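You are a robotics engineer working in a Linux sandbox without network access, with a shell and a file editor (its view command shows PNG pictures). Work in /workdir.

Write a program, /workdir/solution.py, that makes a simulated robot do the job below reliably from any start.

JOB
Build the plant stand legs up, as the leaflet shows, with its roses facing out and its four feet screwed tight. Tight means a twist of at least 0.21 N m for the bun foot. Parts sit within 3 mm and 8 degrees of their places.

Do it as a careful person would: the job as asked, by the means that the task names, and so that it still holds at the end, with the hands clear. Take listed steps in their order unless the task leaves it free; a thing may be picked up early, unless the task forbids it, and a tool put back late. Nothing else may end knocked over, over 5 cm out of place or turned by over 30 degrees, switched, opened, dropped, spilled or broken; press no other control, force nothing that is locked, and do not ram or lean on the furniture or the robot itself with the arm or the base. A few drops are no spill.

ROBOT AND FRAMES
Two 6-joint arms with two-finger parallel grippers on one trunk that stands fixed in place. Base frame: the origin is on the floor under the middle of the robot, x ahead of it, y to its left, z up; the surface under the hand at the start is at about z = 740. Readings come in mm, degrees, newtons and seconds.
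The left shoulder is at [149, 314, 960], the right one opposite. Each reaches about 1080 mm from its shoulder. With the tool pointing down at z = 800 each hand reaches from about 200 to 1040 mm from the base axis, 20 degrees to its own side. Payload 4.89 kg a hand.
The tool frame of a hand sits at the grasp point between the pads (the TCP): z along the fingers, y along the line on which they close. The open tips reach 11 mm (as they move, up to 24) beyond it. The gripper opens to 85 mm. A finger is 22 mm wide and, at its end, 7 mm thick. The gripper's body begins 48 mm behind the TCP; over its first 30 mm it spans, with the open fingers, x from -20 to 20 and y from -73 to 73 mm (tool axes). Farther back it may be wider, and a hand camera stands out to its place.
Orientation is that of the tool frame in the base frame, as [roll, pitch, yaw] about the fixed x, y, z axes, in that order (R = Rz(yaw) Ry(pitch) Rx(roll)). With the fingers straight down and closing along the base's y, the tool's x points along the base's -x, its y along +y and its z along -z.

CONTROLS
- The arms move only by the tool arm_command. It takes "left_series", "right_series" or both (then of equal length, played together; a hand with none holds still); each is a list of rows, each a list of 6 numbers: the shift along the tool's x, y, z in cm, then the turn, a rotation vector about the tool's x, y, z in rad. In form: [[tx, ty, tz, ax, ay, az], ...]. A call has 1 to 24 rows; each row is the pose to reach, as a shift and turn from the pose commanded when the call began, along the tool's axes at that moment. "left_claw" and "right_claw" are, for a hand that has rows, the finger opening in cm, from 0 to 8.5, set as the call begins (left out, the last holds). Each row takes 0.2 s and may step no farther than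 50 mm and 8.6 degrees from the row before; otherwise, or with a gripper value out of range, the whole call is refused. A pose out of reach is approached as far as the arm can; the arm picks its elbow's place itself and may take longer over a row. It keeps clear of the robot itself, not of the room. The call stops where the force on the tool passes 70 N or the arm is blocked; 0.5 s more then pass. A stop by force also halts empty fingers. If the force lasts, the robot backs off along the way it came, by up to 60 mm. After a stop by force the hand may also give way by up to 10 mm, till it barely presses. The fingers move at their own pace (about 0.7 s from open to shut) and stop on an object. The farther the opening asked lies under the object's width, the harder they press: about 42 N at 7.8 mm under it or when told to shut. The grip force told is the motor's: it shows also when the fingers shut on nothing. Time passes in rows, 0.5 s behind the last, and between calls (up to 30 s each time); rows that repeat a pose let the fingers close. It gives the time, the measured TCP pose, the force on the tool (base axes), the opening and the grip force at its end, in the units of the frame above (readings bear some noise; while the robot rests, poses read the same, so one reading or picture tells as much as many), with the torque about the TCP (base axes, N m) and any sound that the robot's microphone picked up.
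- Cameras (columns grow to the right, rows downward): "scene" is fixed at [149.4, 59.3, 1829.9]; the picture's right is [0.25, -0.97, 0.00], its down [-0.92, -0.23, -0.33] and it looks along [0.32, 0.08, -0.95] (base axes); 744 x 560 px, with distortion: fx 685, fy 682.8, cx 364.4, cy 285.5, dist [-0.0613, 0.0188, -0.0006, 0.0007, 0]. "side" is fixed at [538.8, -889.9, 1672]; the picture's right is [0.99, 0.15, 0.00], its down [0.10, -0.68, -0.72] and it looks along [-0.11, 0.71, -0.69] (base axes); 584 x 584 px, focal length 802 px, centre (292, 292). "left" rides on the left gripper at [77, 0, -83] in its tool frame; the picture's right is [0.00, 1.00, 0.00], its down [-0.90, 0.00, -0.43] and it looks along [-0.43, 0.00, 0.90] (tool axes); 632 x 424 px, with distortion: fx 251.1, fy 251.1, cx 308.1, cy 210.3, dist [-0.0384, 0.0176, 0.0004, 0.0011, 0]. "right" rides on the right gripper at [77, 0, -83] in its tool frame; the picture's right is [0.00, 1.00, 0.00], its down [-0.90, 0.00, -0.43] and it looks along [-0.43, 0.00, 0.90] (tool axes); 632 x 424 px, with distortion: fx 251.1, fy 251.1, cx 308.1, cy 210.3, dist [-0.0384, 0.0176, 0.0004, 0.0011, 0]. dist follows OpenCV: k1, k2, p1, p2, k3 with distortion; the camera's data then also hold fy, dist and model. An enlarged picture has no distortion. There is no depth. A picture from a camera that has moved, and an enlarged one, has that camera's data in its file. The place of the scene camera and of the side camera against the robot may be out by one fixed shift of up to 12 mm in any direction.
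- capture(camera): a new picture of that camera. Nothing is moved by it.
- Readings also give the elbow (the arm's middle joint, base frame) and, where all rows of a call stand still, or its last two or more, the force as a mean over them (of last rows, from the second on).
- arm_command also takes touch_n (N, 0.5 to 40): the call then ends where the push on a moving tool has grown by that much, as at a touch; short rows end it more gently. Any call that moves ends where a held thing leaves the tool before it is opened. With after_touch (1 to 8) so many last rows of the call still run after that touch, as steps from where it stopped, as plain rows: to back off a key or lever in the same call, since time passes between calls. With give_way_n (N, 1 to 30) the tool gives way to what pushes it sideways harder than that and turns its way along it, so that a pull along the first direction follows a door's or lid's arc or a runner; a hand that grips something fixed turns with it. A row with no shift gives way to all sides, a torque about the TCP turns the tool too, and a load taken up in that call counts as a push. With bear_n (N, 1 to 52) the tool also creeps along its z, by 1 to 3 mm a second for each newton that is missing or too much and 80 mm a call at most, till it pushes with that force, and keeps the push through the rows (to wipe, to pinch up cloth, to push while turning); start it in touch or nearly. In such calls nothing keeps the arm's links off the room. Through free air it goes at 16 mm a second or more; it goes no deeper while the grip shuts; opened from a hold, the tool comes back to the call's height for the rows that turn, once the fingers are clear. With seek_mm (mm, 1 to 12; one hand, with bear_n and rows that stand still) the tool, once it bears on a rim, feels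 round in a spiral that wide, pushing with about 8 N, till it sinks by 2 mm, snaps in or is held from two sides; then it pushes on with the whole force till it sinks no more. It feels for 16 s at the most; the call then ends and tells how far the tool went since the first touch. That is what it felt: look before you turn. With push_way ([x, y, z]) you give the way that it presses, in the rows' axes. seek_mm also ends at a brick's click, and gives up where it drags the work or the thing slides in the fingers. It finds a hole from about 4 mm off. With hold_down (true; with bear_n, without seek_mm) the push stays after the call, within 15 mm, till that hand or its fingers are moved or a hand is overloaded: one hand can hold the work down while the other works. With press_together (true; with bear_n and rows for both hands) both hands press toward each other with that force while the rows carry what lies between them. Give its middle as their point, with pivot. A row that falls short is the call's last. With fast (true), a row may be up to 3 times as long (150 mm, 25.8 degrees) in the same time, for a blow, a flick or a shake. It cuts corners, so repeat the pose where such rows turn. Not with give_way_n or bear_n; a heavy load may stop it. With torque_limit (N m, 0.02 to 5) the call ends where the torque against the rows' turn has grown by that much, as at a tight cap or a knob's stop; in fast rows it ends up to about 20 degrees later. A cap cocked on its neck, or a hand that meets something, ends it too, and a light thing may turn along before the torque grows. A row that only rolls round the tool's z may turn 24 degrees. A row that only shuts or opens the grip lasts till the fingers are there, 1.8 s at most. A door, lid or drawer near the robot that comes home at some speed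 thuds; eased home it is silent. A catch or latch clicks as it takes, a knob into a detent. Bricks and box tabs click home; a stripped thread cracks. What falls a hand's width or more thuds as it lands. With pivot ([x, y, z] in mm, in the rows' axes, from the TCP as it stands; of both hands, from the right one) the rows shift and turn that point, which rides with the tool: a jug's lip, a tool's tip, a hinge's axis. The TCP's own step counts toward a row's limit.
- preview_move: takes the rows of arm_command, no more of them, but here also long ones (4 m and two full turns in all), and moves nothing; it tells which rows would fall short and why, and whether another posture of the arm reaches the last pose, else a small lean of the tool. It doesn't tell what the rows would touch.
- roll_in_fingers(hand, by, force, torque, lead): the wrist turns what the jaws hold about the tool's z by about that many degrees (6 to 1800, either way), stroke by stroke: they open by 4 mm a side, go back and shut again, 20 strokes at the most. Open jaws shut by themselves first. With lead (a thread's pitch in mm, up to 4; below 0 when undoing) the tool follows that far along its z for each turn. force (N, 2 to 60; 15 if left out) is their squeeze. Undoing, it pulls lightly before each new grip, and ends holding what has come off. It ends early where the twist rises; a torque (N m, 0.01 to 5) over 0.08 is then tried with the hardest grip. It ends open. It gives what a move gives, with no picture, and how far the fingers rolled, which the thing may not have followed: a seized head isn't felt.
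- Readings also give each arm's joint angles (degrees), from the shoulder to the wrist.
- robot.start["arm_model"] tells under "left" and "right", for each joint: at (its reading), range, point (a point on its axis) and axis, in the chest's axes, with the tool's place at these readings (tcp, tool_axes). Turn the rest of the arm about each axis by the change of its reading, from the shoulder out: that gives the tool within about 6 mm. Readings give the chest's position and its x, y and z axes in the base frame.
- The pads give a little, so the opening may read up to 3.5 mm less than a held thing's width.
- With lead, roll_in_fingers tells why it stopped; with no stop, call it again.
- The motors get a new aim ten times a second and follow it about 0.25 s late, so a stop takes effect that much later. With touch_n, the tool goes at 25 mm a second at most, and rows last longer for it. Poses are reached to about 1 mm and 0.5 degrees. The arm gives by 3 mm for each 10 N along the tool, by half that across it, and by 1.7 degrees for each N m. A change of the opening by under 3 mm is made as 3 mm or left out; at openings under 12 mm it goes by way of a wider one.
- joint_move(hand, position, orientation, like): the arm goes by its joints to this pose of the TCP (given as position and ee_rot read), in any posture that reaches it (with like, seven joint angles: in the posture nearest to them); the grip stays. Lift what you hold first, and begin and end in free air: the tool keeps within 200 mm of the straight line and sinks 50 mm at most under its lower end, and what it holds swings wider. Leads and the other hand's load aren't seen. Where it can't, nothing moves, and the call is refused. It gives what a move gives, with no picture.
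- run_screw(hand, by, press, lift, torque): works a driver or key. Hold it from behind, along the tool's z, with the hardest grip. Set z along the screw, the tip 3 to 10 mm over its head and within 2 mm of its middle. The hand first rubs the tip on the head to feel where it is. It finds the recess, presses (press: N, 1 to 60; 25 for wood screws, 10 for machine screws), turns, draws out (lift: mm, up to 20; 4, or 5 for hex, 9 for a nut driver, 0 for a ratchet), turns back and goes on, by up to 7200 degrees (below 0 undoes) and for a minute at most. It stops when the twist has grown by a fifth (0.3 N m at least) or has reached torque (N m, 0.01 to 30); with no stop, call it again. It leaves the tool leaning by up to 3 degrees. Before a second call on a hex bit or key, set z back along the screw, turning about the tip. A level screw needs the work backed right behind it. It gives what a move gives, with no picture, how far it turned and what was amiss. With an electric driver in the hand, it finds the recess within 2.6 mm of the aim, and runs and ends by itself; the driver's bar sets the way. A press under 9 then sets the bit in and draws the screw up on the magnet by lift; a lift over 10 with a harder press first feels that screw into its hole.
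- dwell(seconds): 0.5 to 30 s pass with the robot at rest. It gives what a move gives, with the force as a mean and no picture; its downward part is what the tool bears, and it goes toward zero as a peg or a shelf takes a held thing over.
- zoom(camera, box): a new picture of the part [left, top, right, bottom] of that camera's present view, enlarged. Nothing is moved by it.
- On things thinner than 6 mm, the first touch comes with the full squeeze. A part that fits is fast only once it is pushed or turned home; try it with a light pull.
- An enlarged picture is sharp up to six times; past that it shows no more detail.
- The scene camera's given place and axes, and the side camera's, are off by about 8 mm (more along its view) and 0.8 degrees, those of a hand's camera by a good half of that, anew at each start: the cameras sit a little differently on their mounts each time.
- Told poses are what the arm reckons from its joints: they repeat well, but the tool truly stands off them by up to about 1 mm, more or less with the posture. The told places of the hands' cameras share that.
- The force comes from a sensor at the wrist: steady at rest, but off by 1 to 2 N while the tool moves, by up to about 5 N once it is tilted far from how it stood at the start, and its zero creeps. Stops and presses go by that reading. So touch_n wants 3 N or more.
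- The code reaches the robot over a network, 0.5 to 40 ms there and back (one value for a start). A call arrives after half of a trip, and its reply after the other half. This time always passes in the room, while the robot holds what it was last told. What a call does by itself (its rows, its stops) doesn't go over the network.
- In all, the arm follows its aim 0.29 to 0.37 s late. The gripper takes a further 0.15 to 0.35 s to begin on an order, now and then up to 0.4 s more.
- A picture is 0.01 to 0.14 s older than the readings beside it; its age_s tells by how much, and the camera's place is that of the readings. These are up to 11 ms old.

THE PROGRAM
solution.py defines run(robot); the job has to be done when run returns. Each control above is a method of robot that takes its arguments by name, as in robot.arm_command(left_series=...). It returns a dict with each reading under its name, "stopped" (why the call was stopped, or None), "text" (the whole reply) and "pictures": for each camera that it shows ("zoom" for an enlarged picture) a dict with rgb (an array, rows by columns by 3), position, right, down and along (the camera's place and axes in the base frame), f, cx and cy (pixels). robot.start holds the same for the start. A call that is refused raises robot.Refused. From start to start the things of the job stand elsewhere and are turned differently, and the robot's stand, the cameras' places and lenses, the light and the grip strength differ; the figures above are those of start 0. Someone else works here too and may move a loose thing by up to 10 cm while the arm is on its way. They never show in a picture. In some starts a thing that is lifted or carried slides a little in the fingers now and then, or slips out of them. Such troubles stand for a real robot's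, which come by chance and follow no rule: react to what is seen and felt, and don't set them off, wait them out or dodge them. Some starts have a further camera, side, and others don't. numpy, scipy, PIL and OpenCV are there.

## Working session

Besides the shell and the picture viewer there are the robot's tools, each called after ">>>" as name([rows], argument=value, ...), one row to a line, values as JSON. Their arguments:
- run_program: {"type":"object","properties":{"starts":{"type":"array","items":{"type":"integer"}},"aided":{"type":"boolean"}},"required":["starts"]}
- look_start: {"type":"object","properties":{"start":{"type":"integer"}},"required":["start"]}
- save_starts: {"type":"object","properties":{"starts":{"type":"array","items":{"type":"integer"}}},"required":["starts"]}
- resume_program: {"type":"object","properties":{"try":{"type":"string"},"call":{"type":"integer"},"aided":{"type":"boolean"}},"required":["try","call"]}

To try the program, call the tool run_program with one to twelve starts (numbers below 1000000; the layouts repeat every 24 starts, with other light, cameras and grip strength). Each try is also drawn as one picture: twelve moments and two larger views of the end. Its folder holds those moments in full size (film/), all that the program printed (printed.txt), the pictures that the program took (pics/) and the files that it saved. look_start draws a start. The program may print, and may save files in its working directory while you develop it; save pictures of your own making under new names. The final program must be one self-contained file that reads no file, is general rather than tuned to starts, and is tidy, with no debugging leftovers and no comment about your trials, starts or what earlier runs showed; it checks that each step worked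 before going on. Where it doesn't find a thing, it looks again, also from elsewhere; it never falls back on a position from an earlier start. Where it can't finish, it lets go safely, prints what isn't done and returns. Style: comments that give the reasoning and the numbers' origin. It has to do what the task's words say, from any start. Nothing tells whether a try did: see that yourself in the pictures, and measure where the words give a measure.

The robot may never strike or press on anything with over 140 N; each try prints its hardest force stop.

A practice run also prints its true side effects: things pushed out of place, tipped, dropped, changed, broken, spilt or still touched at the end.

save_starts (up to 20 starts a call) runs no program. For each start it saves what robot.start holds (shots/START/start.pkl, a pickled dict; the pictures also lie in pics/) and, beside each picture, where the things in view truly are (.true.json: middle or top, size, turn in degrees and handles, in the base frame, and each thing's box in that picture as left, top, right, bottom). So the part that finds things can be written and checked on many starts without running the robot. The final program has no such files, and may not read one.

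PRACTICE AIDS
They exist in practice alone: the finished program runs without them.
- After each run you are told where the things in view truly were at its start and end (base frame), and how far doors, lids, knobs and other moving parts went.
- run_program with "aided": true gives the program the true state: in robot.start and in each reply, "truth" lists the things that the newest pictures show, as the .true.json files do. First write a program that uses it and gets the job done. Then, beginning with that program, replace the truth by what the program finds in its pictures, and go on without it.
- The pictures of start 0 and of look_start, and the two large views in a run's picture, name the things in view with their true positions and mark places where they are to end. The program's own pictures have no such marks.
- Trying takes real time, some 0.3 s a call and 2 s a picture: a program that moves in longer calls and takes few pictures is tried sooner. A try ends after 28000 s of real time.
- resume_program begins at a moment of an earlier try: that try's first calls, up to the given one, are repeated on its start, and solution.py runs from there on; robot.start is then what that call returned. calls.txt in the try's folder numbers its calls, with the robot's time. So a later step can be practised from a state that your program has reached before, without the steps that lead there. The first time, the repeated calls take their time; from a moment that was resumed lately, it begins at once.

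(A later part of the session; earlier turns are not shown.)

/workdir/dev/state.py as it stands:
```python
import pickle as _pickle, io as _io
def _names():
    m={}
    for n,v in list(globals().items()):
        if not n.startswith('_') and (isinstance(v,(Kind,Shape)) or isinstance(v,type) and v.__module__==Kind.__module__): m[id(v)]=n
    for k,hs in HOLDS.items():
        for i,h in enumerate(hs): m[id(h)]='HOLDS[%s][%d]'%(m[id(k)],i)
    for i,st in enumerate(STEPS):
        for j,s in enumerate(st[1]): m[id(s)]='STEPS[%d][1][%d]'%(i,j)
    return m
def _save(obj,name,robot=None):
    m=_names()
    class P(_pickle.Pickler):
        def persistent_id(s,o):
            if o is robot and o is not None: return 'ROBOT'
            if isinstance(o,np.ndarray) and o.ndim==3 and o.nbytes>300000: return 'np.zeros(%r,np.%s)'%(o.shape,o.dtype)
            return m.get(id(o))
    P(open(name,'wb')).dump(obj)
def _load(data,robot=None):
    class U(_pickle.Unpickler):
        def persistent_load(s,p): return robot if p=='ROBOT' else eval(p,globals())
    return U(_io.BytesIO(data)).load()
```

```bash
cd /workdir; cat src/90_build*
```

```text
# ---------------------------------------------------------------- putting the stand together

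TIGHT = 0.3     # N m; the 0.21 asked for, and three times the torque sensor's scatter
PITCH = 1.0     # of the rods' M6 thread


def rods_at(kind, seat):
    """The rods that tell where a part goes. A rail's far rod is behind the fingers; the other three stand in for it."""
    if kind is RAILS:
        return [T[:3, 3] for T in at_corners(0)]
    return apply(seat, [[-ROD_PITCH, 0, 0], [ROD_PITCH, 0, 0]] if kind is APRONS else [[0, 0, 0]])


class Builder(Handler):
    """Takes the parts from the bench to their seats."""

    def sight_stand(self, hand):
        """Follow small shifts of the stand, if enough of it shows; tightening a foot turns it by some degrees."""
        site, view = self.site, self.look(hand)
        rails = [part for part in site.built_in() if part.kind is RAILS]
        shape, place, own = (CROSS, rails[0].seat, rails) if len(rails) == 2 else (STAND, LEVEL, [site.stand])
        others = screens(site.things, site.stand.middle, *own)
        for mm, degrees, reach in ((2, 0.7, 4), (5, 3, 12), (8, 5, 22)):
            T, support = fit([view], shape, site.stand.pose @ place, lying_freedom(mm, degrees), reach, others)
            if support > 0.6 and len(Edges(view, shape, T, 1.2, others).points) > 60:
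                site.move_stand(T @ inverse(place))
                return

    def sight_built(self, hand, part, fresh=False):
        """Measure where a part sits on the stand, and if it is fresh there, which way round; gives whether it was found."""
        site, kind = self.site, part.kind
        view, others = self.look(hand, part.pose, part.shape.bounds), site.screens(part)
        freedom, reach = spreads([1, 1, 4 if fresh else 0.2], [0.1, 0.1, 4]), 10 if fresh else 3
        # A block is free to spin on its rod.
        for spin in range(0, 90, 10) if kind is BLOCKS else [0]:
            T, support = fit([view], part.shape, part.pose @ turn("z", spin), freedom, reach, others)
            if support > kind.least + 0.2 * (spin > 0):
                break
        else:
            return False
        part.pose = right_way_round(view, kind, T, others) if fresh or spin else T
        part.place = inverse(site.stand.pose) @ part.pose
        # One picture tells the height to about 3 mm.
        off, turned = apart(part.seat, part.place)
        if off > 7 or turned > 8:
            part.seat = None
            raise Trouble(f"a {kind.name} doesn't sit as it should")
        return True

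    def sight_tips(self, hand, rods):
        """The stand's pose as the tips of these rods show it."""
        site = self.site
        views, others = [], site.screens(site.stand)
        for rod in rods:
            T = site.stand.pose @ shift(*rod[:2], ROD_TIP)
            if self.rig.lens(hand).shows(T[:3, 3], 12):
                views.append(self.look(hand, T, box(-3, 3, -3, 3, -14, 0)))
        freedom = spreads([2, 2, 0.1], [0.02, 0.02, 0.5 * (len(views) > 1)])
        T, support = fit(views, TIPS, site.stand.pose, freedom, 4, others) if views else (None, 0.0)
        if support < 0.5:
            raise Trouble("the stand is no longer where it was")
        return T

    def sight_seat(self, hand, kind, seat):
        """The pose that a part takes at a seat, measured on the very rods or slots that it goes onto."""
        if kind is not APRONS:
            return self.sight_tips(hand, rods_at(kind, seat)) @ seat
        blocks = [min(self.site.of(BLOCKS), key=lambda b: norm(b.seat[:3, 3] - rod)) for rod in rods_at(kind, seat)]
        if not all([self.sight_built(hand, block) for block in blocks]):
            raise Trouble("a corner block is no longer where it was")
        # The tongues reach into the slots from 16 to 12 mm off the rods.
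        ends = [apply(block.pose, slot) for block, slot in zip(blocks, ([14, 0, 0], [0, 14, 0]))]
        T = self.site.stand.pose @ seat
        twist = heading(ends[1] - ends[0]) - heading(T[:3, 0])
        return shift(*np.mean(ends, 0)[:2], T[2, 3]) @ turn("z", twist) @ shift(*-T[:3, 3]) @ T

    def aiming_pose(self, hand, seat, hover):
        """A pose beside `hover` from which neither the fingers nor their part hide what it goes onto."""
        def merit(offset):
            tool = shift(*offset) @ hover
            lens = self.rig.lens(hand, tool)
            seen = lens.shows(marks, 12) & in_sight(lens.eye, marks, [(fingers, tool, 3.0), (load.part.shape, tool @ load.seated, 2.0)])
            # Should the part fall, it is easier to get at beside the stand than inside it.
            return seen.mean() - 0.002 * norm(offset) + 0.002 * offset @ unit(stand[:3, :3] @ seat[:3, 3] * [1, 1, 0])

        load, stand = self.site.loads[hand], self.site.stand.pose
        fingers, kind = Shape(hidden=finger_boxes(self.rig.opening(hand))), load.part.kind
        ring = (BOARD + BLOCK_HEIGHT, 16) if kind is APRONS else (ROD_TIP, 7)
        marks = apply(stand, np.vstack([ring_marks(*rod[:2], *ring, 1, 8)[:, :3] for rod in rods_at(kind, seat)]))
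        across = hover[:3, 1]
        offsets = [y * across + x * np.cross(across, UP) for y in (-40, 40, -58, 58) for x in (0, -25, 25)]
        room, skin = self._room(hand, NO_ARM), self._skin(hand, None)
        poses = (shift(*offset) @ hover for offset in sorted(offsets, key=merit, reverse=True))
        return next((T for T in poses if room.gap_along([T], skin) > 0), hover)

    def take_aim(self, hand, seat, spin, high):
        """Measure the held part and its seat from the same place, so that the camera's errors cancel."""
        site, load = self.site, self.site.loads[hand]
        self.check_hold(hand, True)
        hover = load.tool_for(raised(site.stand.pose @ seat @ spin, high))
        self.travel(hand, self.aiming_pose(hand, seat, hover), below=high)
        self.check_hold(hand, self.sight_held(hand, closely=True))
        self.sight_stand(hand)
        return self.sight_seat(hand, load.part.kind, seat) @ spin

    def release_height(self, hand, pose, high):
        """How far above its seat a part has to be let go, as it now sits in the fingers, for the hand to stay clear."""
        load = self.site.loads[hand]
        room, tool = self._room(hand, NO_ARM), load.tool_for(pose)
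        # A rail is let go just short of where the two notches can catch, so that it is free to find its way.
        for early in [RAIL_HEIGHT + 1.5] if load.part.kind is RAILS else EARLY.get(load.part.kind, [0]):
            way = [raised(tool, h) for h in np.linspace(early, high, 9)]
            gap = min(room.gap_along(way, hand_skin(opening)) for opening in (load.hold.width, load.hold.opening))
            if gap > (1.5 if 0 < early < 12 else -1.5):
                return early
        raise BadHold(f"the {load.part.kind.name} sits too badly in the fingers")

    def start_on(self, hand, pose, mouth, feel):
        """Bring a part down past the rods' tips or the slots' rims; gives whether it went in."""
        rig, load = self.rig, self.site.loads[hand]
        tool, kind = load.tool_for(pose), load.part.kind
        self.move(hand, raised(tool, rig.pose(hand)[2, 3] - tool[2, 3]))
        if kind is APRONS and rig.glide(hand, raised(tool, mouth + 35), 20.0):
            return False
        offset = self.line_up(hand, raised(tool, mouth + 5))
        if offset is None:
            return False
        free_torque = rig.torque(hand) if kind in LONG else None
        rig.glide(hand, raised(tool, mouth - (10.5 if kind is RAILS else 8)) @ offset, 1.5, touch_n=5)
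        if feel and kind not in LONG and rig.pose(hand)[2, 3] - tool[2, 3] > mouth - 4:
            rig.bear_down(hand, 12, np.zeros((2, 3)), seek_mm=3)
        if rig.pose(hand)[2, 3] - tool[2, 3] > mouth - 4:
            return False
        # A long part that catches at one end tips in the fingers, which takes 0.2 N m, before the force tells.
        return kind not in LONG or abs((rig.torque(hand) - free_torque) @ tool[:3, 1]) < 0.13

    def lower(self, hand, pose, early):
        """Let a part that has been started slide down till it is `early` short of its seat, or can go on alone."""
        rig, load = self.rig, self.site.loads[hand]

        def left():
            return (rig.pose(hand) @ load.seated)[2, 3] - pose[2, 3] - early

        for nudge in ring_marks(0, 0, 3, 1.0, 1, 7)[[0, 3, 6, 2, 5, 1, 4, 0], :3]:
            stopped = left() > 6 and rig.glide(hand, raised(rig.aim[hand], 4 - left()), 5.0, touch_n=14)
            if not stopped:
                rig.glide(hand, raised(rig.aim[hand], -left() - 2 * (early == 0)), 1.5, touch_n=6)
            if left() > 3 and load.part.kind is not APRONS:
                self.sight_held(hand)
            if left() < 3 or left() + early < EARLY.get(load.part.kind, [0])[-1]:
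                return
            # A tip or an edge has caught inside; ease off and come down a little to one side.
            self.move(hand, shift(*nudge) @ rig.aim[hand])
        raise BadHold(f"the {load.part.kind.name} sticks above its seat")

    def feel_top(self, hand, point, over, forces=()):
        """How far a part's top is above the point where it belongs, felt with shut fingers that start `over` it.

        While it stands proud, they rub it down with these forces in turn.
        """
        rig, tool = self.rig, self.rig.aim[hand]
        lowest_tip = [np.clip(-200 * tool[2, 0], -11, 11), 0, tip_reach(0)]
        tool = shift(*point - apply(tool, lowest_tip)) @ tool
        self.move(hand, raised(rig.aim[hand], tool[2, 3] + over - rig.aim[hand][2, 3]), 12.0)
        self.move(hand, raised(tool, over))
        rig.grip(hand, 0)
        rig.glide(hand, raised(tool, -4), 1.5, touch_n=4)
        for force in forces:
            if rig.pose(hand)[2, 3] - tool[2, 3] < 2.5:
                break
            # The circle is wider than the play on the rods, the joints' sticking and the arm's give together.
            rig.bear_down(hand, force, np.vstack([ring_marks(0, 0, 0, 3.5, 1, 10)[:, :3]] * 2 + [np.zeros((2, 3))]))
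        proud = rig.pose(hand)[2, 3] - tool[2, 3]
        self.move(hand, raised(tool, over), 12.0)
        return proud

    def press_home(self, hand, pose, load, early):
        """Press an apron or a rail onto its seat; gives whether it is down."""
        kind = load.part.kind
        # The rods leave room over an apron only where it was held; the upper rail is pressed on the crossing.
        along = apply(inverse(load.seated), [0, 0, tip_reach(0)])[0]
        point = apply(pose, [0.0 if pose[2, 2] < 0 else along, 0, 0])
        point[2] = apply(pose, kind.shape.hull)[:, 2].max()
        return self.feel_top(hand, point, early + 8, (6, 10, 16)) < 2.5

    def roll(self, hand, pose, way):
        """Turn a foot on (way 1) or off (-1) till it stops or comes free; gives the reason for the stop."""
        rig = self.rig
        # The thread takes four turns, and a call makes about three.
        for _ in range(4):
            stopped = rig.call("roll_in_fingers", hand=hand, by=1800 * way, force=20, lead=PITCH * way,
                               torque=TIGHT if way > 0 else 3 * TIGHT)["stopped"]
            rig.aim[hand] = rig.pose(hand)
            if stopped:
                return stopped
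            # The strokes drift off the foot's axis.
            self.move(hand, shift(*pose[:2, 3] - rig.aim[hand][:2, 3]) @ rig.aim[hand])
        return ""

    def screw(self, hand, pose):
        """Screw on a foot that has been started on its rod; if it doesn't end tight and down on the rail, take it off again."""
        rig, load = self.rig, self.site.loads[hand]
        rig.glide(hand, raised(rig.aim[hand], -4), 1.0, touch_n=4)
        del self.site.loads[hand]
        tight, tool = "torque asked" in self.roll(hand, pose, 1), rig.aim[hand]
        proud = self.feel_top(hand, pose[:3, 3] + FOOT_HEIGHT * UP, 20)
        if not tight or proud > 2:
            rig.grip(hand, load.hold.opening)
            self.move(hand, shift(*load.tool_for(raised(pose, proud))[:3, 3] - tool[:3, 3]) @ tool, 5.0)
            self.roll(hand, pose, -1)
            rig.grip(hand, load.hold.shut)
            self.site.loads[hand] = load
            raise BadHold("a bun foot doesn't screw down")

    def thread(self, hand, seat, spin):
        """Start the held part on its rods or in its slots, and lower it or screw it down."""
        rig, site, load = self.rig, self.site, self.site.loads[hand]
        kind = load.part.kind
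        high = ROD_TIP + SIGHT - seat_height(kind, seat)
        for attempt in range(3):
            pose = self.take_aim(hand, seat, spin, high)
            early = self.release_height(hand, site.stand.pose @ seat @ spin, high)
            if self.start_on(hand, pose, BLOCK_HEIGHT if kind is APRONS else high - SIGHT, attempt > 0):
                return self.screw(hand, pose) if kind is FEET else self.lower(hand, pose, early)
            self.move(hand, raised(rig.aim[hand], pose[2, 3] + high - load.part.pose[2, 3]), 18.0)
        raise BadHold(f"the {kind.name} doesn't go on")

    def put_on(self, grip, seat):
        """Put the held part on its seat, and make sure by touch and by sight that it is there."""
        rig, site, hand = self.rig, self.site, grip.hand
        load, part = site.loads[hand], site.loads[hand].part
        kind, spin = part.kind, inverse(site.stand.pose @ seat) @ grip.pose
        try:
            self.thread(hand, seat, spin)
        except Dropped:
            # A part that was already lined up has most likely fallen onto its seat.
            if kind is FEET or norm((part.pose - site.stand.pose @ seat)[:2, 3]) > 6:
                raise
            part.lost = False
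        pose = site.stand.pose @ seat @ spin
        site.loads.pop(hand, None)
        rig.grip(hand, load.hold.opening)
        # The rods keep the hand off blocks and legs, which have nothing to catch on.
        down = kind not in LONG or self.press_home(hand, pose, load, part.pose[2, 3] - pose[2, 3])
        part.seat = part.place = seat
        site.move_stand(site.stand.pose)
        above = load.tool_for(pose)[2, 3] + ROD_TIP + SIGHT - seat_height(kind, seat) - 30
        self.move(hand, raised(rig.aim[hand], max(above - rig.aim[hand][2, 3], 20)), 18.0)
        self.sight_stand(hand)
        if not (kind is FEET or self.sight_built(hand, part, fresh=True) and down):
            part.seat, part.lost = None, True
            raise Trouble(f"the {kind.name} isn't down on its seat")

    def lift_clear(self):
        """Raise each busy hand, with what it holds, over what is near it."""
        rig, site = self.rig, self.site
        site.forget_lost()
        for hand in HANDS:
            if not self.parked[hand]:
                lowest = apply(rig.pose(hand), self._skin(hand, None))[:, 2].min()
                near = norm(rig.pose(hand)[:2, 3] - site.stand.pose[:2, 3]) < 170
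                rise = site.bench[2, 3] + (ROD_TIP + 25 if near else 30) - lowest
                if rise > 0:
                    rig.glide(hand, raised(rig.pose(hand), rise), 12.0)

    def recover(self, troubles):
        """Get the hands clear and empty; unless only a hold was bad, look over the bench anew."""
        self.lift_clear()
        if self.site.loads and len(troubles) > 1:
            self.survey(True)
        for hand in list(self.site.loads):
            self.put_back(hand)
        if not all(isinstance(trouble, BadHold) for trouble in troubles):
            self.survey(True)

    def advance(self, kind, seats):
        """Make one move toward filling one of these seats."""
        site = self.site
        if not site.loose(kind):
            site.refuted.clear()
            raise Trouble(f"a {kind.name} is not to be found")
        busy = next((hand for hand in HANDS if not self.parked[hand]), None)
        plan = Planner(self.rig, site).next_move(site.loose(kind), seats, busy)
        if not plan:
            for part in site.loose(kind):
                site.refute(part)
            raise Trouble(f"no hand can get at a {kind.name}")
        part, pick, put, seat = plan
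        try:
            if self.pick(part, pick):
                if seat is not None:
                    self.put_on(put, seat)
                else:
                    self.rake(put) if isinstance(put, Stroke) else self.set_down(put)
        except Trouble as trouble:
            if not isinstance(trouble, (BadHold, Dropped)):
                part.mishaps.append((pick.hand, pick.hold))
            raise

    def steps_left(self):
        """The leaflet's steps that aren't finished: the kind of part, its free seats, and how many are to go on."""
        for kind, seats, count in STEPS:
            taken = [part.seat for part in self.site.built_in() if part.kind is kind]
            done = sum(any(T is seat for seat in seats) for T in taken)
            if done < count:
                # The second rail goes across the first.
                yield kind, [seat for seat in seats if not any(T[:3, 0] @ seat[:3, 0] > 0.9 for T in taken)], count - done

    def build(self):
        """Work through the steps; give up when many moves and troubles in a row bring nothing."""
        most, effort, troubles = 0, 0, []
        for kind, seats, _ in iter(lambda: next(self.steps_left(), None), None):
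            built = len(self.site.built_in())
            most, effort = max(most, built), 0 if built > most else effort + (3 if troubles else 1)
            if effort > 50:
                return
            try:
                if troubles:
                    self.recover(troubles)
                    troubles = []
                else:
                    self.advance(kind, seats)
            except Trouble as trouble:
                print(trouble)
                troubles.append(trouble)

    def stand_down(self):
        """Leave both hands empty and away from the work."""
        self.lift_clear()
        for step, hands in ((self.put_back, list(self.site.loads)), (self.park, HANDS)):
            for hand in hands:
                try:
                    step(hand)
                except Trouble as trouble:
                    print(trouble)


def run(robot):
    builder = Builder(robot)
    try:
        builder.calibrate()
        builder.survey(False)
        builder.build()
    except Trouble as trouble:
        print(trouble)
    builder.stand_down()
    left = [f"{count} x {kind.name}" for kind, _, count in builder.steps_left()]
    print("Not done; still to go on: " + ", ".join(left) if left else "The stand is built and its feet are tight.")
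```

```bash
cd /workdir; cat src/70_site* src/50_rig*; cat /tmp/a24.py; cat dev/lib.py | head -120
```

```text
# ---------------------------------------------------------------- what is known of the work place

class Load:
    """A part in a hand: its pose in the tool's frame, the hold it was taken with, and the pose it rested in."""

    def __init__(self, part, hold, seated):
        self.part, self.hold, self.origin = part, hold, part.pose
        self.seated = self.taken = seated

    def tool_for(self, pose):
        return pose @ inverse(self.seated)

    def slip(self):
        """How far the part has slid and tipped since it was gripped."""
        return apart(inverse(self.taken) @ PADS, inverse(self.seated) @ PADS)


class Site:
    """The bench and the things on it, as last seen."""

    def __init__(self, bench, loads):
        self.bench, self.loads, self.things = bench, loads, []
        self.clutter = [(UNKNOWN, bench, 10.0)]
        # Until the scene camera is calibrated, its shift and turn can put the walls this far off.
        self.doubt = 30.0
        # The cells of the bench that the pictures of the last survey showed.
        self.seen = None
        # Things that were not there when a hand came for them.
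        self.refuted = []
        # Where the parts that are missing were last known to be.
        self.lost_at = []

    @property
    def stand(self):
        return self.of(TOP)[0]

    def of(self, kind):
        return [t for t in self.things if t.kind is kind]

    def loose(self, *kinds):
        return [t for t in self.things if t.kind in kinds and t.seat is None and t not in self.carried()]

    def carried(self):
        return [load.part for load in self.loads.values()]

    def built_in(self):
        return [t for t in self.things if t.seat is not None]

    def missing(self):
        return {kind: kind.count - len(self.of(kind)) for kind in (PEGS, RACKS) + PARTS}

    def wanted(self):
        return [kind for kind in PARTS if self.missing()[kind]]

    def astray(self):
        """Loose parts that lie on the stand, or lean on something."""
        return [t for t in self.loose(*PARTS) if t.askew or self.on_stand(t.middle)]

    def refute(self, part):
        """Have a part looked for anew, and believe in it at this place only if it shows clearly."""
        part.lost = True
        self.refuted.append(part)

    def forget_lost(self):
        self.lost_at += [t.middle for t in self.things if t.lost]
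        self.things = [t for t in self.things if not t.lost]

    def solids(self, *without):
        """Everything that the arms keep clear of, each with a margin for how well its place is known."""
        solids = [(BENCH, self.bench, 1.0), (WALLS, self.bench, 1.0 + self.doubt), (BEYOND, self.bench, 5.0), (TRUNK, LEVEL, 10.0)]
        for thing in self.things:
            if thing not in without and thing not in self.carried():
                solids.append(thing.solid(1.5 if thing.kind is TOP or thing.seat is not None else 2.5))
        return solids + self.clutter

    def neighbours(self, part):
        return tuple(sorted((t for t in self.loose(*PARTS) if t is not part), key=lambda t: norm(t.middle - part.middle)))

    def on_stand(self, point):
        return np.abs(apply(inverse(self.stand.pose), point)[:2]).max() < 100

    def lift_needed(self, part, pose):
        """How far a part has to rise straight up: off a rod, off its peg or out of its rack."""
        rods = apply(self.stand.pose, [(x, y, z) for x, y, _ in RODS for z in np.arange(BOARD, ROD_TIP + 1, 4)])
        if part.shape.distance(apply(inverse(pose), rods)).min() < 1:
            return rods[:, 2].max() + 20 - apply(pose, part.shape.hull)[:, 2].min()
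        return {LEGS: 24, APRONS: 12}.get(part.kind, 0)

    def screens(self, thing):
        return screens(self.things, thing.middle, thing)

    def move_stand(self, T):
        self.stand.pose = T
        for part in self.built_in():
            part.pose = T @ part.place

    def stands_still(self, view, thing):
        """Whether a view shows a thing where it was last seen; None where it shows too little of it."""
        others = self.screens(thing)
        points = apply(thing.pose, thing.shape.hull)
        if view.pixel(thing.middle) > 1.5 or np.mean(view.clear(points) & in_sight(view.eye, points, others)) < 0.6:
            return None
        return fit([view], thing.shape, thing.pose, spreads([2, 2, 1], [0.3, 0.3, 2]), 3, others)[1] > 0.8 * thing.kind.least

    def take_in(self, view, tumbled):
        """Forget the things that have left their places, and find the missing ones; gives the view laid flat."""
        top = TopView(view, self.bench)
        if not self.of(SHEET):
            self.things.append(find_leaflet(top))
        for thing in self.loose(PEGS, RACKS, *PARTS):
            if self.stands_still(view, thing) is False:
                self.things.remove(thing)
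        for thing in self.things:
            if thing not in self.carried():
                top.blank(thing)
        find_things(top, (PEGS, RACKS), self.things, self.missing())
        find_things(top, PARTS, self.things, self.missing(), tumbled, self.refuted)
        return top

    def take_in_askew(self, tops, centre):
        """Find the missing parts that several views of one place show, however they lie."""
        for kind in self.wanted():
            thing = find_askew(tops, kind, centre, self.things)
            if thing:
                thing.askew = True
                self.things.append(thing)
                for top in tops:
                    top.blank(thing)

    def free_spots(self, part):
        """Frames on the bare bench with the room round them, the roomiest near the stand first."""
        cells = grid(np.arange(40, BENCH_DEPTH - 40, 15.0), np.arange(-KIT_WIDTH + 40, -40, 15.0)).reshape(-1, 3)
        index = np.int32((cells[:, :2] - TopView.ORIGIN) / TopView.CELL)
        cells = cells[self.seen[index[:, 0], index[:, 1]]]
        points = apply(self.bench, cells) + [0, 0, 4]
        # What rolls off the front edge is lost for good, so that edge counts as nearer than it is.
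        room = np.minimum.reduce([0.6 * cells[:, 0]] + [shape.distance(apply(inverse(T), points))
                                                        for shape, T, _ in self.solids(part) if shape is not BENCH])
        merit = np.minimum(room, part.shape.radius + 55) - 0.06 * norm(points - self.stand.pose[:3, 3])
        spots = []
        for k in np.argsort(-merit):
            if room[k] > 32 and all(norm(points[k, :2] - T[:2, 3]) > 50 for T in spots):
                spots.append(self.bench @ shift(*cells[k]))
        return spots

    def has_room(self, part, T):
        """Whether a part at this pose is well on the bench and clear of everything else."""
        points = apply(T, part.kind.skin)
        return apply(inverse(self.bench), points)[:, 0].min() > 15 and all(
            shape.distance(apply(inverse(U), points)).min() > 14 for shape, U, _ in self.solids(part) if shape is not BENCH)


# ---------------------------------------------------------------- commanding the robot

class Trouble(Exception):
    """A step did not go as planned."""


class BadHold(Trouble):
    """Only the way in which a part sits in the fingers is amiss."""


class Dropped(Trouble):
    """A part has left the fingers."""


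class Rig:
    """The robot's controls, with the last readings, each hand's commanded pose and the Load that it carries."""

    def __init__(self, robot):
        self.robot, self.reading, self.loads = robot, dict(robot.start), {}
        self.arms = {hand: Arm(hand, robot.start) for hand in HANDS}
        self.aim = {hand: self.pose(hand) for hand in HANDS}
        self.mounts = {camera: np.eye(4) for camera in HANDS + ("scene",)}
        self.lenses = {hand: View(hand, robot.start["pictures"][hand], self.mounts) for hand in HANDS}
        self.lenses["scene"] = self._view("scene", robot.start["pictures"]["scene"])
        # Where each hand's camera is told to sit in the tool frame.
        self.seats = {hand: inverse(self.aim[hand]) @ self.lenses[hand].told for hand in HANDS}

    def pose(self, hand):
        T = shift(*self.reading[hand + "_position"])
        T[:3, :3] = Rotation.from_euler("xyz", self.reading[hand + "_ee_rot"], degrees=True).as_matrix()
        return T

    def joints(self, hand):
        # The third of the seven angles belongs to a joint that this arm doesn't have.
        return np.delete(self.reading[hand + "_joint angles"], 2)

    def opening(self, hand):
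        return self.reading[hand + "_opening"]

    def force(self, hand):
        return np.array(self.reading[hand + "_ft_force"])

    def balls(self, hand):
        return self.arms[hand].place(self.joints(hand))[1][0]

    def call(self, control, **arguments):
        try:
            reply = getattr(self.robot, control)(**arguments)
        except self.robot.Refused as refusal:
            raise Trouble(f"the robot refused a move: {refusal}") from refusal
        self.reading.update(reply)
        for hand, load in list(self.loads.items()):
            load.part.pose = self.pose(hand) @ load.seated
            if "left the tool" in (reply["stopped"] or "") or self.opening(hand) < load.hold.least:
                self.aim[hand], load.part.lost = self.pose(hand), True
                del self.loads[hand]
                raise Dropped(f"the {load.part.kind.name} has slipped out of the fingers")
        return reply

    def torque(self, hand):
        """The torque about the TCP at rest; single readings scatter by 0.03 N m."""
        return np.mean([self.call("dwell", seconds=0.5)[hand + "_torque"] for _ in range(3)], 0)

    def _rows(self, hand, poses):
        return {hand + "_series": [(to_twist(inverse(self.aim[hand]) @ T) / [10, 10, 10, 1, 1, 1]).tolist() for T in poses]}

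    def play(self, hand, poses, opening=None, **options):
        """Pass through tool poses; gives the reason for a stop, or None."""
        if opening is not None:
            options[hand + "_claw"] = float(opening) / 10
        # A call takes 24 rows; 21 rows of 8 degrees keep its rotation vectors under half a turn.
        for first in range(0, len(poses), 21):
            rows = poses[first:first + 21]
            stopped = self.call("arm_command", **self._rows(hand, rows), **options)["stopped"]
            # The arm follows its aim to about 1 mm; after a stop or a larger miss, go on from where it is.
            miss, twist = apart(rows[-1], self.pose(hand))
            self.aim[hand] = self.pose(hand) if stopped or miss > 2.5 or twist > 1.5 else rows[-1]
            if stopped:
                return stopped
            if miss > 8 or twist > 5:
                return "fell short"
        return None

    def bear_down(self, hand, force, steps, **options):
        """Push straight down with a force while the tool goes through these sideways steps."""
        poses = [shift(*step) @ self.aim[hand] for step in steps]
        self.call("arm_command", **self._rows(hand, poses), bear_n=force, push_way=(-self.aim[hand][2, :3]).tolist(), **options)
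        self.aim[hand] = self.pose(hand)

    def glide(self, hand, goal, stride=25.0, **options):
        """Move the tool in a straight line; gives the reason for a stop, or None."""
        return self.play(hand, straight(self.aim[hand], goal, stride), **options)

    def grip(self, hand, opening):
        """Open or shut the fingers and wait for them; gives the opening reached."""
        self.play(hand, [self.aim[hand]], opening)
        for _ in range(4):
            before = self.opening(hand)
            self.play(hand, [self.aim[hand]])
            if abs(self.opening(hand) - before) < 0.5:
                break
        return self.opening(hand)

    def follow(self, hand, way, goal, opening=None):
        """Go through a list of joint angles and end at the pose that the last of them stands for."""
        Q = np.vstack([np.linspace(a, b, int(np.abs(b - a).max() * 2) + 2) for a, b in zip(way, way[1:])])
        poses = self.arms[hand].place(Q)[0]
        # Rows of at most 38 mm and 7.5 degrees, and a short first and last one for a soft start and stop.
        steps = np.array([apart(A, B) for A, B in zip(poses, poses[1:])])
        progress = np.r_[0, np.cumsum(np.maximum((steps / [34, 6.5]).max(1), np.abs(np.diff(Q, axis=0)).max(1) / 8))]
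        n = int(progress[-1]) + 1
        marks = (np.arange(n) + 0.5) / n * progress[-1]
        rows = [poses[k] for k in np.searchsorted(progress, marks)]
        stopped = self.play(hand, rows + [goal], opening)
        if stopped:
            raise Trouble(f"the {hand} arm stopped on its way: {stopped}")

    def lens(self, camera, tool=None):
        """The camera's whole view, without a new picture; a hand's camera as it is with the tool there."""
        view = self.lenses[camera]
        if camera in HANDS:
            view.told = (self.pose(camera) if tool is None else tool) @ self.seats[camera]
        return view

    def look(self, camera, points=None):
        """A new picture: the whole view, or enlarged so that it just holds these points."""
        if points is None:
            picture = self.robot.capture(camera=camera)["pictures"][camera]
        else:
            lens = self.lens(camera)
            size = np.array(lens.rgb.shape[1::-1], float)
            uv = np.clip(lens.project(points), 0, size)
            # Pictures gain no detail beyond six times.
            half = size / 2 * np.clip((np.ptp(uv, axis=0) / size).max(), 1 / 6, 1)
            middle = np.clip((uv.min(0) + uv.max(0)) / 2, half, size - half)
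            picture = self._zoom(camera, middle - half, middle + half)
        return self._view(camera, picture)

    def _view(self, camera, picture):
        """A picture's view, with the parts of the robot that are in the way marked."""
        view = View(camera, picture, self.mounts)
        if camera in HANDS:
            view.tool = view.told @ inverse(self.seats[camera])
            view.cover_fingers(self.opening(camera), 1.5)
        else:
            for ball in np.vstack([self.balls(hand) for hand in HANDS]):
                view.cover(ball[:3] + ring_marks(0, 0, 0, ball[3] + 12, 1, 12)[:, :3] @ view.pose[:3, :3].T)
        return view

    def _zoom(self, camera, low, high):
        return self.robot.zoom(camera=camera, box=np.r_[low, high].tolist())["pictures"]["zoom"]

    def mosaic(self, points):
        """One large scene picture with pixels of 0.7 mm, pieced together from enlarged ones that cover these points."""
        lens = self.lens("scene")
        zoom = np.median(lens.pixel(points)) / 0.7
        size = np.array(lens.rgb.shape[1::-1], float)
        uv = lens.project(points[lens.shows(points, 0)])
        low, high = np.maximum(uv.min(0) - 10, 0), np.minimum(uv.max(0) + 10, size)
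        tile = size / zoom
        counts = np.ceil((high - low) / (tile - 8)).astype(int)
        canvas = None
        for corner in itertools.product(*(np.linspace(a, b, n) for a, b, n in zip(low, high - tile, counts))):
            corner = np.clip(corner, 0, size - tile)
            if not np.any(np.all((uv > corner) & (uv < corner + tile), 1)):
                continue
            piece = self._zoom("scene", corner, corner + tile)
            if canvas is None:
                # Enlarged pictures share the camera's axes, so they differ only by scale and shift.
                centre = (lens.centre - low + 12) * zoom
                canvas = dict(piece, f=lens.focal[0] * zoom, cx=centre[0], cy=centre[1])
                canvas["open"] = np.zeros(((high - low + 24) * zoom).astype(int)[::-1], np.uint8)
                canvas["rgb"] = np.zeros(canvas["open"].shape + (3,), np.uint8)
            scale = canvas["f"] / piece["f"]
            offset = centre - 0.5 - scale * (np.array([piece["cx"], piece["cy"]]) - 0.5)
            for layer, content in (("rgb", piece["rgb"]), ("open", np.ones(piece["rgb"].shape[:2], np.uint8))):
                cv2.warpAffine(np.ascontiguousarray(content), np.c_[scale * np.eye(2), offset], canvas["open"].shape[::-1],
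                               canvas[layer], cv2.INTER_LINEAR, cv2.BORDER_TRANSPARENT)
        canvas["open"] = cv2.erode(canvas["open"], np.ones((9, 9), np.uint8))
        return self._view("scene", canvas)
import sys; sys.path.insert(0,'/workdir/dev')
from lib import *
b,n,then=full('033_start24',360); print(n,then[0]); grip,seat=then[1:]; site=b.site; hand=grip.hand; load=site.loads[hand]
print('early',grip.early,grip.cost)
for h in (42,35,28,21):
    tool=raised(grip.tool,h); room=b._room(hand,NO_ARM); q=room.arm.solve(tool)
    tips=apply(inverse(tool)@site.stand.pose,[(x,y,ROD_TIP) for x,y,_ in RODS])
    g=room.gaps(q[None],hand_skin(16),25.)[0]
    print(h,tips.round(1).tolist(),[(nm(s[0]),round(x,1)) for s,x in zip(room.solids,g) if x<25],g[-2:],q.round())
import glob,os,sys,pickle,time,json
def source(upto='99'):
    return ''.join(open(f).read() for f in sorted(glob.glob('/workdir/src/*.py')) if os.path.basename(f)[:2]<=upto)
exec(compile(source(),'all','exec'))
open('/tmp/all.py','w').write(source())
from PIL import Image, ImageDraw
def overlay(view,items,scale=1,others=()):
    im=Image.fromarray(np.clip(view.rgb,0,255).astype(np.uint8)); im=im.resize((int(im.width*scale),int(im.height*scale)),Image.BICUBIC); d=ImageDraw.Draw(im)
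    for shape,T in items:
        e=Edges(view,shape,T,1.2,others); off,cl=e.nearest(0.4)
        ok=(np.abs(off)<np.maximum(.55,.8*e.pixel))&(cl>0)
        for (u,v),o in zip((view.project(e.points)+.5)*scale,ok): d.ellipse([u-1,v-1,u+.5,v+.5],fill=(0,200,0) if o else (255,0,0))
    return im
def mont(ims,cols,path='/workdir/pics/m.png',labels=None):
    w=max(i.width for i in ims); h=max(i.height for i in ims)
    M=Image.new('RGB',(w*cols,h*((len(ims)+cols-1)//cols)))
    for k,i in enumerate(ims):
        if labels: ImageDraw.Draw(i).text((3,3),str(labels[k]),fill=(255,0,0))
        M.paste(i,((k%cols)*w,(k//cols)*h))
    M.save(path)
def plane(view,T,ra,rb,s,grid=10,ax=(0,1)):
    A,B=np.meshgrid(np.arange(ra[0],ra[1],1/s)+.5/s,np.arange(rb[0],rb[1],1/s)+.5/s); X=np.zeros(A.shape+(3,)); X[...,ax[0]]=A; X[...,ax[1]]=B
    im=Image.fromarray(np.clip(view.colours(apply(T,X)),0,255).astype(np.uint8)); d=ImageDraw.Draw(im,'RGBA')
    for x in np.arange(np.ceil(ra[0]/grid)*grid,ra[1],grid):
        d.line([((x-ra[0])*s,0),((x-ra[0])*s,im.height)],fill=(255,0,0,70)); d.text(((x-ra[0])*s+1,1),'%g'%x,fill=(255,0,0))
    for y in np.arange(np.ceil(rb[0]/grid)*grid,rb[1],grid):
        d.line([(0,(y-rb[0])*s),(im.width,(y-rb[0])*s)],fill=(255,0,0,70)); d.text((1,(y-rb[0])*s+1),'%g'%y,fill=(255,0,0))
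    return im
np.set_printoptions(suppress=True,precision=2,linewidth=160)
from scipy.spatial import cKDTree
def dimfit(groups,make,P,free,poses,mounts,cams=(),spreadseq=(1.0,.7,.5,.4,.3,.3,.3),zfree=.3,others=(),tilt=1e-6):
    """groups: list of (views sharing one slack, [pose index...]); make(**P)->Shape"""
    P=dict(P); nv=len(groups); cams=list(cams)
    iD=0; iC=len(free); iV=iC+6*len(cams); iT=iV+6*nv; N=iT+6*len(poses)
    doubt=np.r_[[2.]*len(free),np.tile(spreads([5]*3,[1]*3),len(cams)),np.tile(spreads([.2]*3,[.03]*3),nv),np.tile(spreads([20,20,zfree],[tilt,tilt,20]),len(poses))]
    total=np.zeros(N)
    for sp in spreadseq:
        S=make(**P); Sd=[make(**{**P,k:P[k]+.01}) for k in free]
        H=np.diag(doubt**-2); g=-total/doubt**2; res=[]
        for gi,(vs,idx) in enumerate(groups):
            for v in vs:
                for j in idx:
                    T=poses[j]; e=Edges(v,S,T,2.5*sp,others)
                    if not len(e.points): continue
                    o,w=e.equations(sp); J=np.zeros((len(o),N)); eye=apply(inverse(T),v.eye)
                    for k,s in enumerate(Sd):
                        q=apply(T,s.lines(eye)[0]); d,i=cKDTree(q).query(e.points); J[:,k]=np.where(d<.05,np.sum((q[i]-e.points)*e.across,1)/.01,0)
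                    J[:,iV+6*gi:iV+6*gi+6]=-e.slopes(v.pose)
                    if v.camera in cams: k=iC+6*cams.index(v.camera); J[:,k:k+6]=-e.slopes(v.pose)
                    J[:,iT+6*j:iT+6*j+6]=e.slopes(shift(*T[:3,3]))
                    H+=J.T@(J*w[:,None]); g+=J.T@(o*w); res+=list(o[w>1])
        st=np.linalg.solve(H,g); total+=st
        for k,n in enumerate(free): P[n]+=st[k]
        for k,c in enumerate(cams): mounts[c]=mounts[c]@from_twist(st[iC+6*k:iC+6*k+6])
        for gi,(vs,idx) in enumerate(groups):
            for v in vs: v.slack=v.slack@from_twist(st[iV+6*gi:iV+6*gi+6])
        for j in range(len(poses)):
            F=shift(*poses[j][:3,3]); poses[j]=F@from_twist(st[iT+6*j:iT+6*j+6])@inverse(F)@poses[j]
    sd=np.sqrt(np.diag(np.linalg.inv(H)))
    print({k:'%.2f+-%.2f'%(P[k],sd[i]) for i,k in enumerate(free)},'rms %.3f'%np.std(res),len(res))
    return P
def mosaics():
    out={}
    for f in sorted(glob.glob('/workdir/runs/*/mosaic.pkl')):
        out[int(f.split('start')[1].split('/')[0])]=f
    return dict(sorted(out.items()))
def truth(s):
    f=glob.glob(f'/workdir/shots/{s%24}/pics/*scene*.true.json')
    return json.load(open(f[0]))['things'] if f else []
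class Fake:
    def __init__(s,st): s.start=st
def rig_for(s,reading=None):
    rig=Rig(Fake(pickle.load(open(f'/workdir/shots/{s%24}/start.pkl','rb'))))
    if reading: rig.reading.update(reading)
    return rig
def load_mosaic(s):
    d=pickle.load(open(mosaics()[s],'rb')); rig=rig_for(s,d['reading']); m=d['mosaic']
    if 'open' not in m: m['open']=cv2.erode((m['rgb'].max(-1)>0).astype(np.uint8),np.ones((9,9),np.uint8))
    return rig,rig._view('scene',d['scene']),rig._view('scene',m)
def load_view(f):
    d=pickle.load(open(f,'rb')); raw=dict(d['raw']); raw['rgb']=cv2.imdecode(d['jpg'],1); h,w=raw['rgb'].shape[:2]
    raw['open']=np.unpackbits(raw['open'])[:h*w].reshape(h,w); v=View(d['camera'],raw,d['mounts']); v.tool=d['tool']; v.d=d
    if 'others' in d: v.others=[(globals()[n],T,m) for n,T,m in d['others']]
    return v
def load_site(f):
    d=pickle.load(open(f,'rb')); s=int(f.split('start')[1].split('/')[0].split('_')[0]); rig=rig_for(s,d['reading']); rig.mounts.update(d['mounts'])
    site=Site(d["bench"],rig.loads); site.doubt=0; site.seen=d['seen']; site.clutter=[(Shape(hidden=b),T,m) for b,T,m in d['clutter']]
    K={k.name:k for k in (TOP,PEGS,RACKS,SHEET)+PARTS}
    for n,T,seat,sup in d['things']: t=Thing(K[n],T,sup); t.seat=seat; site.things.append(t)
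    return rig,site
def show(files,cols=3,scale=1,path='/workdir/pics/m.png'):
    """fit files; those of one picture are drawn together"""
    by={}
    for f in files: by.setdefault(f.rsplit('_',1)[0],[]).append(f)
    ims=[]
    for k,fs in by.items():
        vs=[load_view(f) for f in fs]; ims.append(overlay(vs[0],[(globals()[f.rsplit('_',1)[1][:-4].split('.')[0]],v.d['T']) for f,v in zip(fs,vs) if 'T' in v.d],scale))
    mont(ims,cols,path,labels=[k.split('/')[-1] for k in by])
exec(open('/workdir/dev/state.py').read())
def state(run,n=None):
    fs=sorted(glob.glob(f'/workdir/runs/{run.rstrip("/")}/state*.pkl')); f=fs[0] if n is None else fs[-1] if n<0 else [f for f in fs if int(f[-8:-4])<=n][-1]
    return _load(open(f,'rb').read())[0]
def full(run,n):
    f=[f for f in sorted(glob.glob(f'/workdir/runs/{run}/state*.pkl')) if int(f[-8:-4])<=n][-1]
    return _load(open(f,'rb').read())
def nm(shape): return next((n for n,v in globals().items() if v is shape),'?')
```

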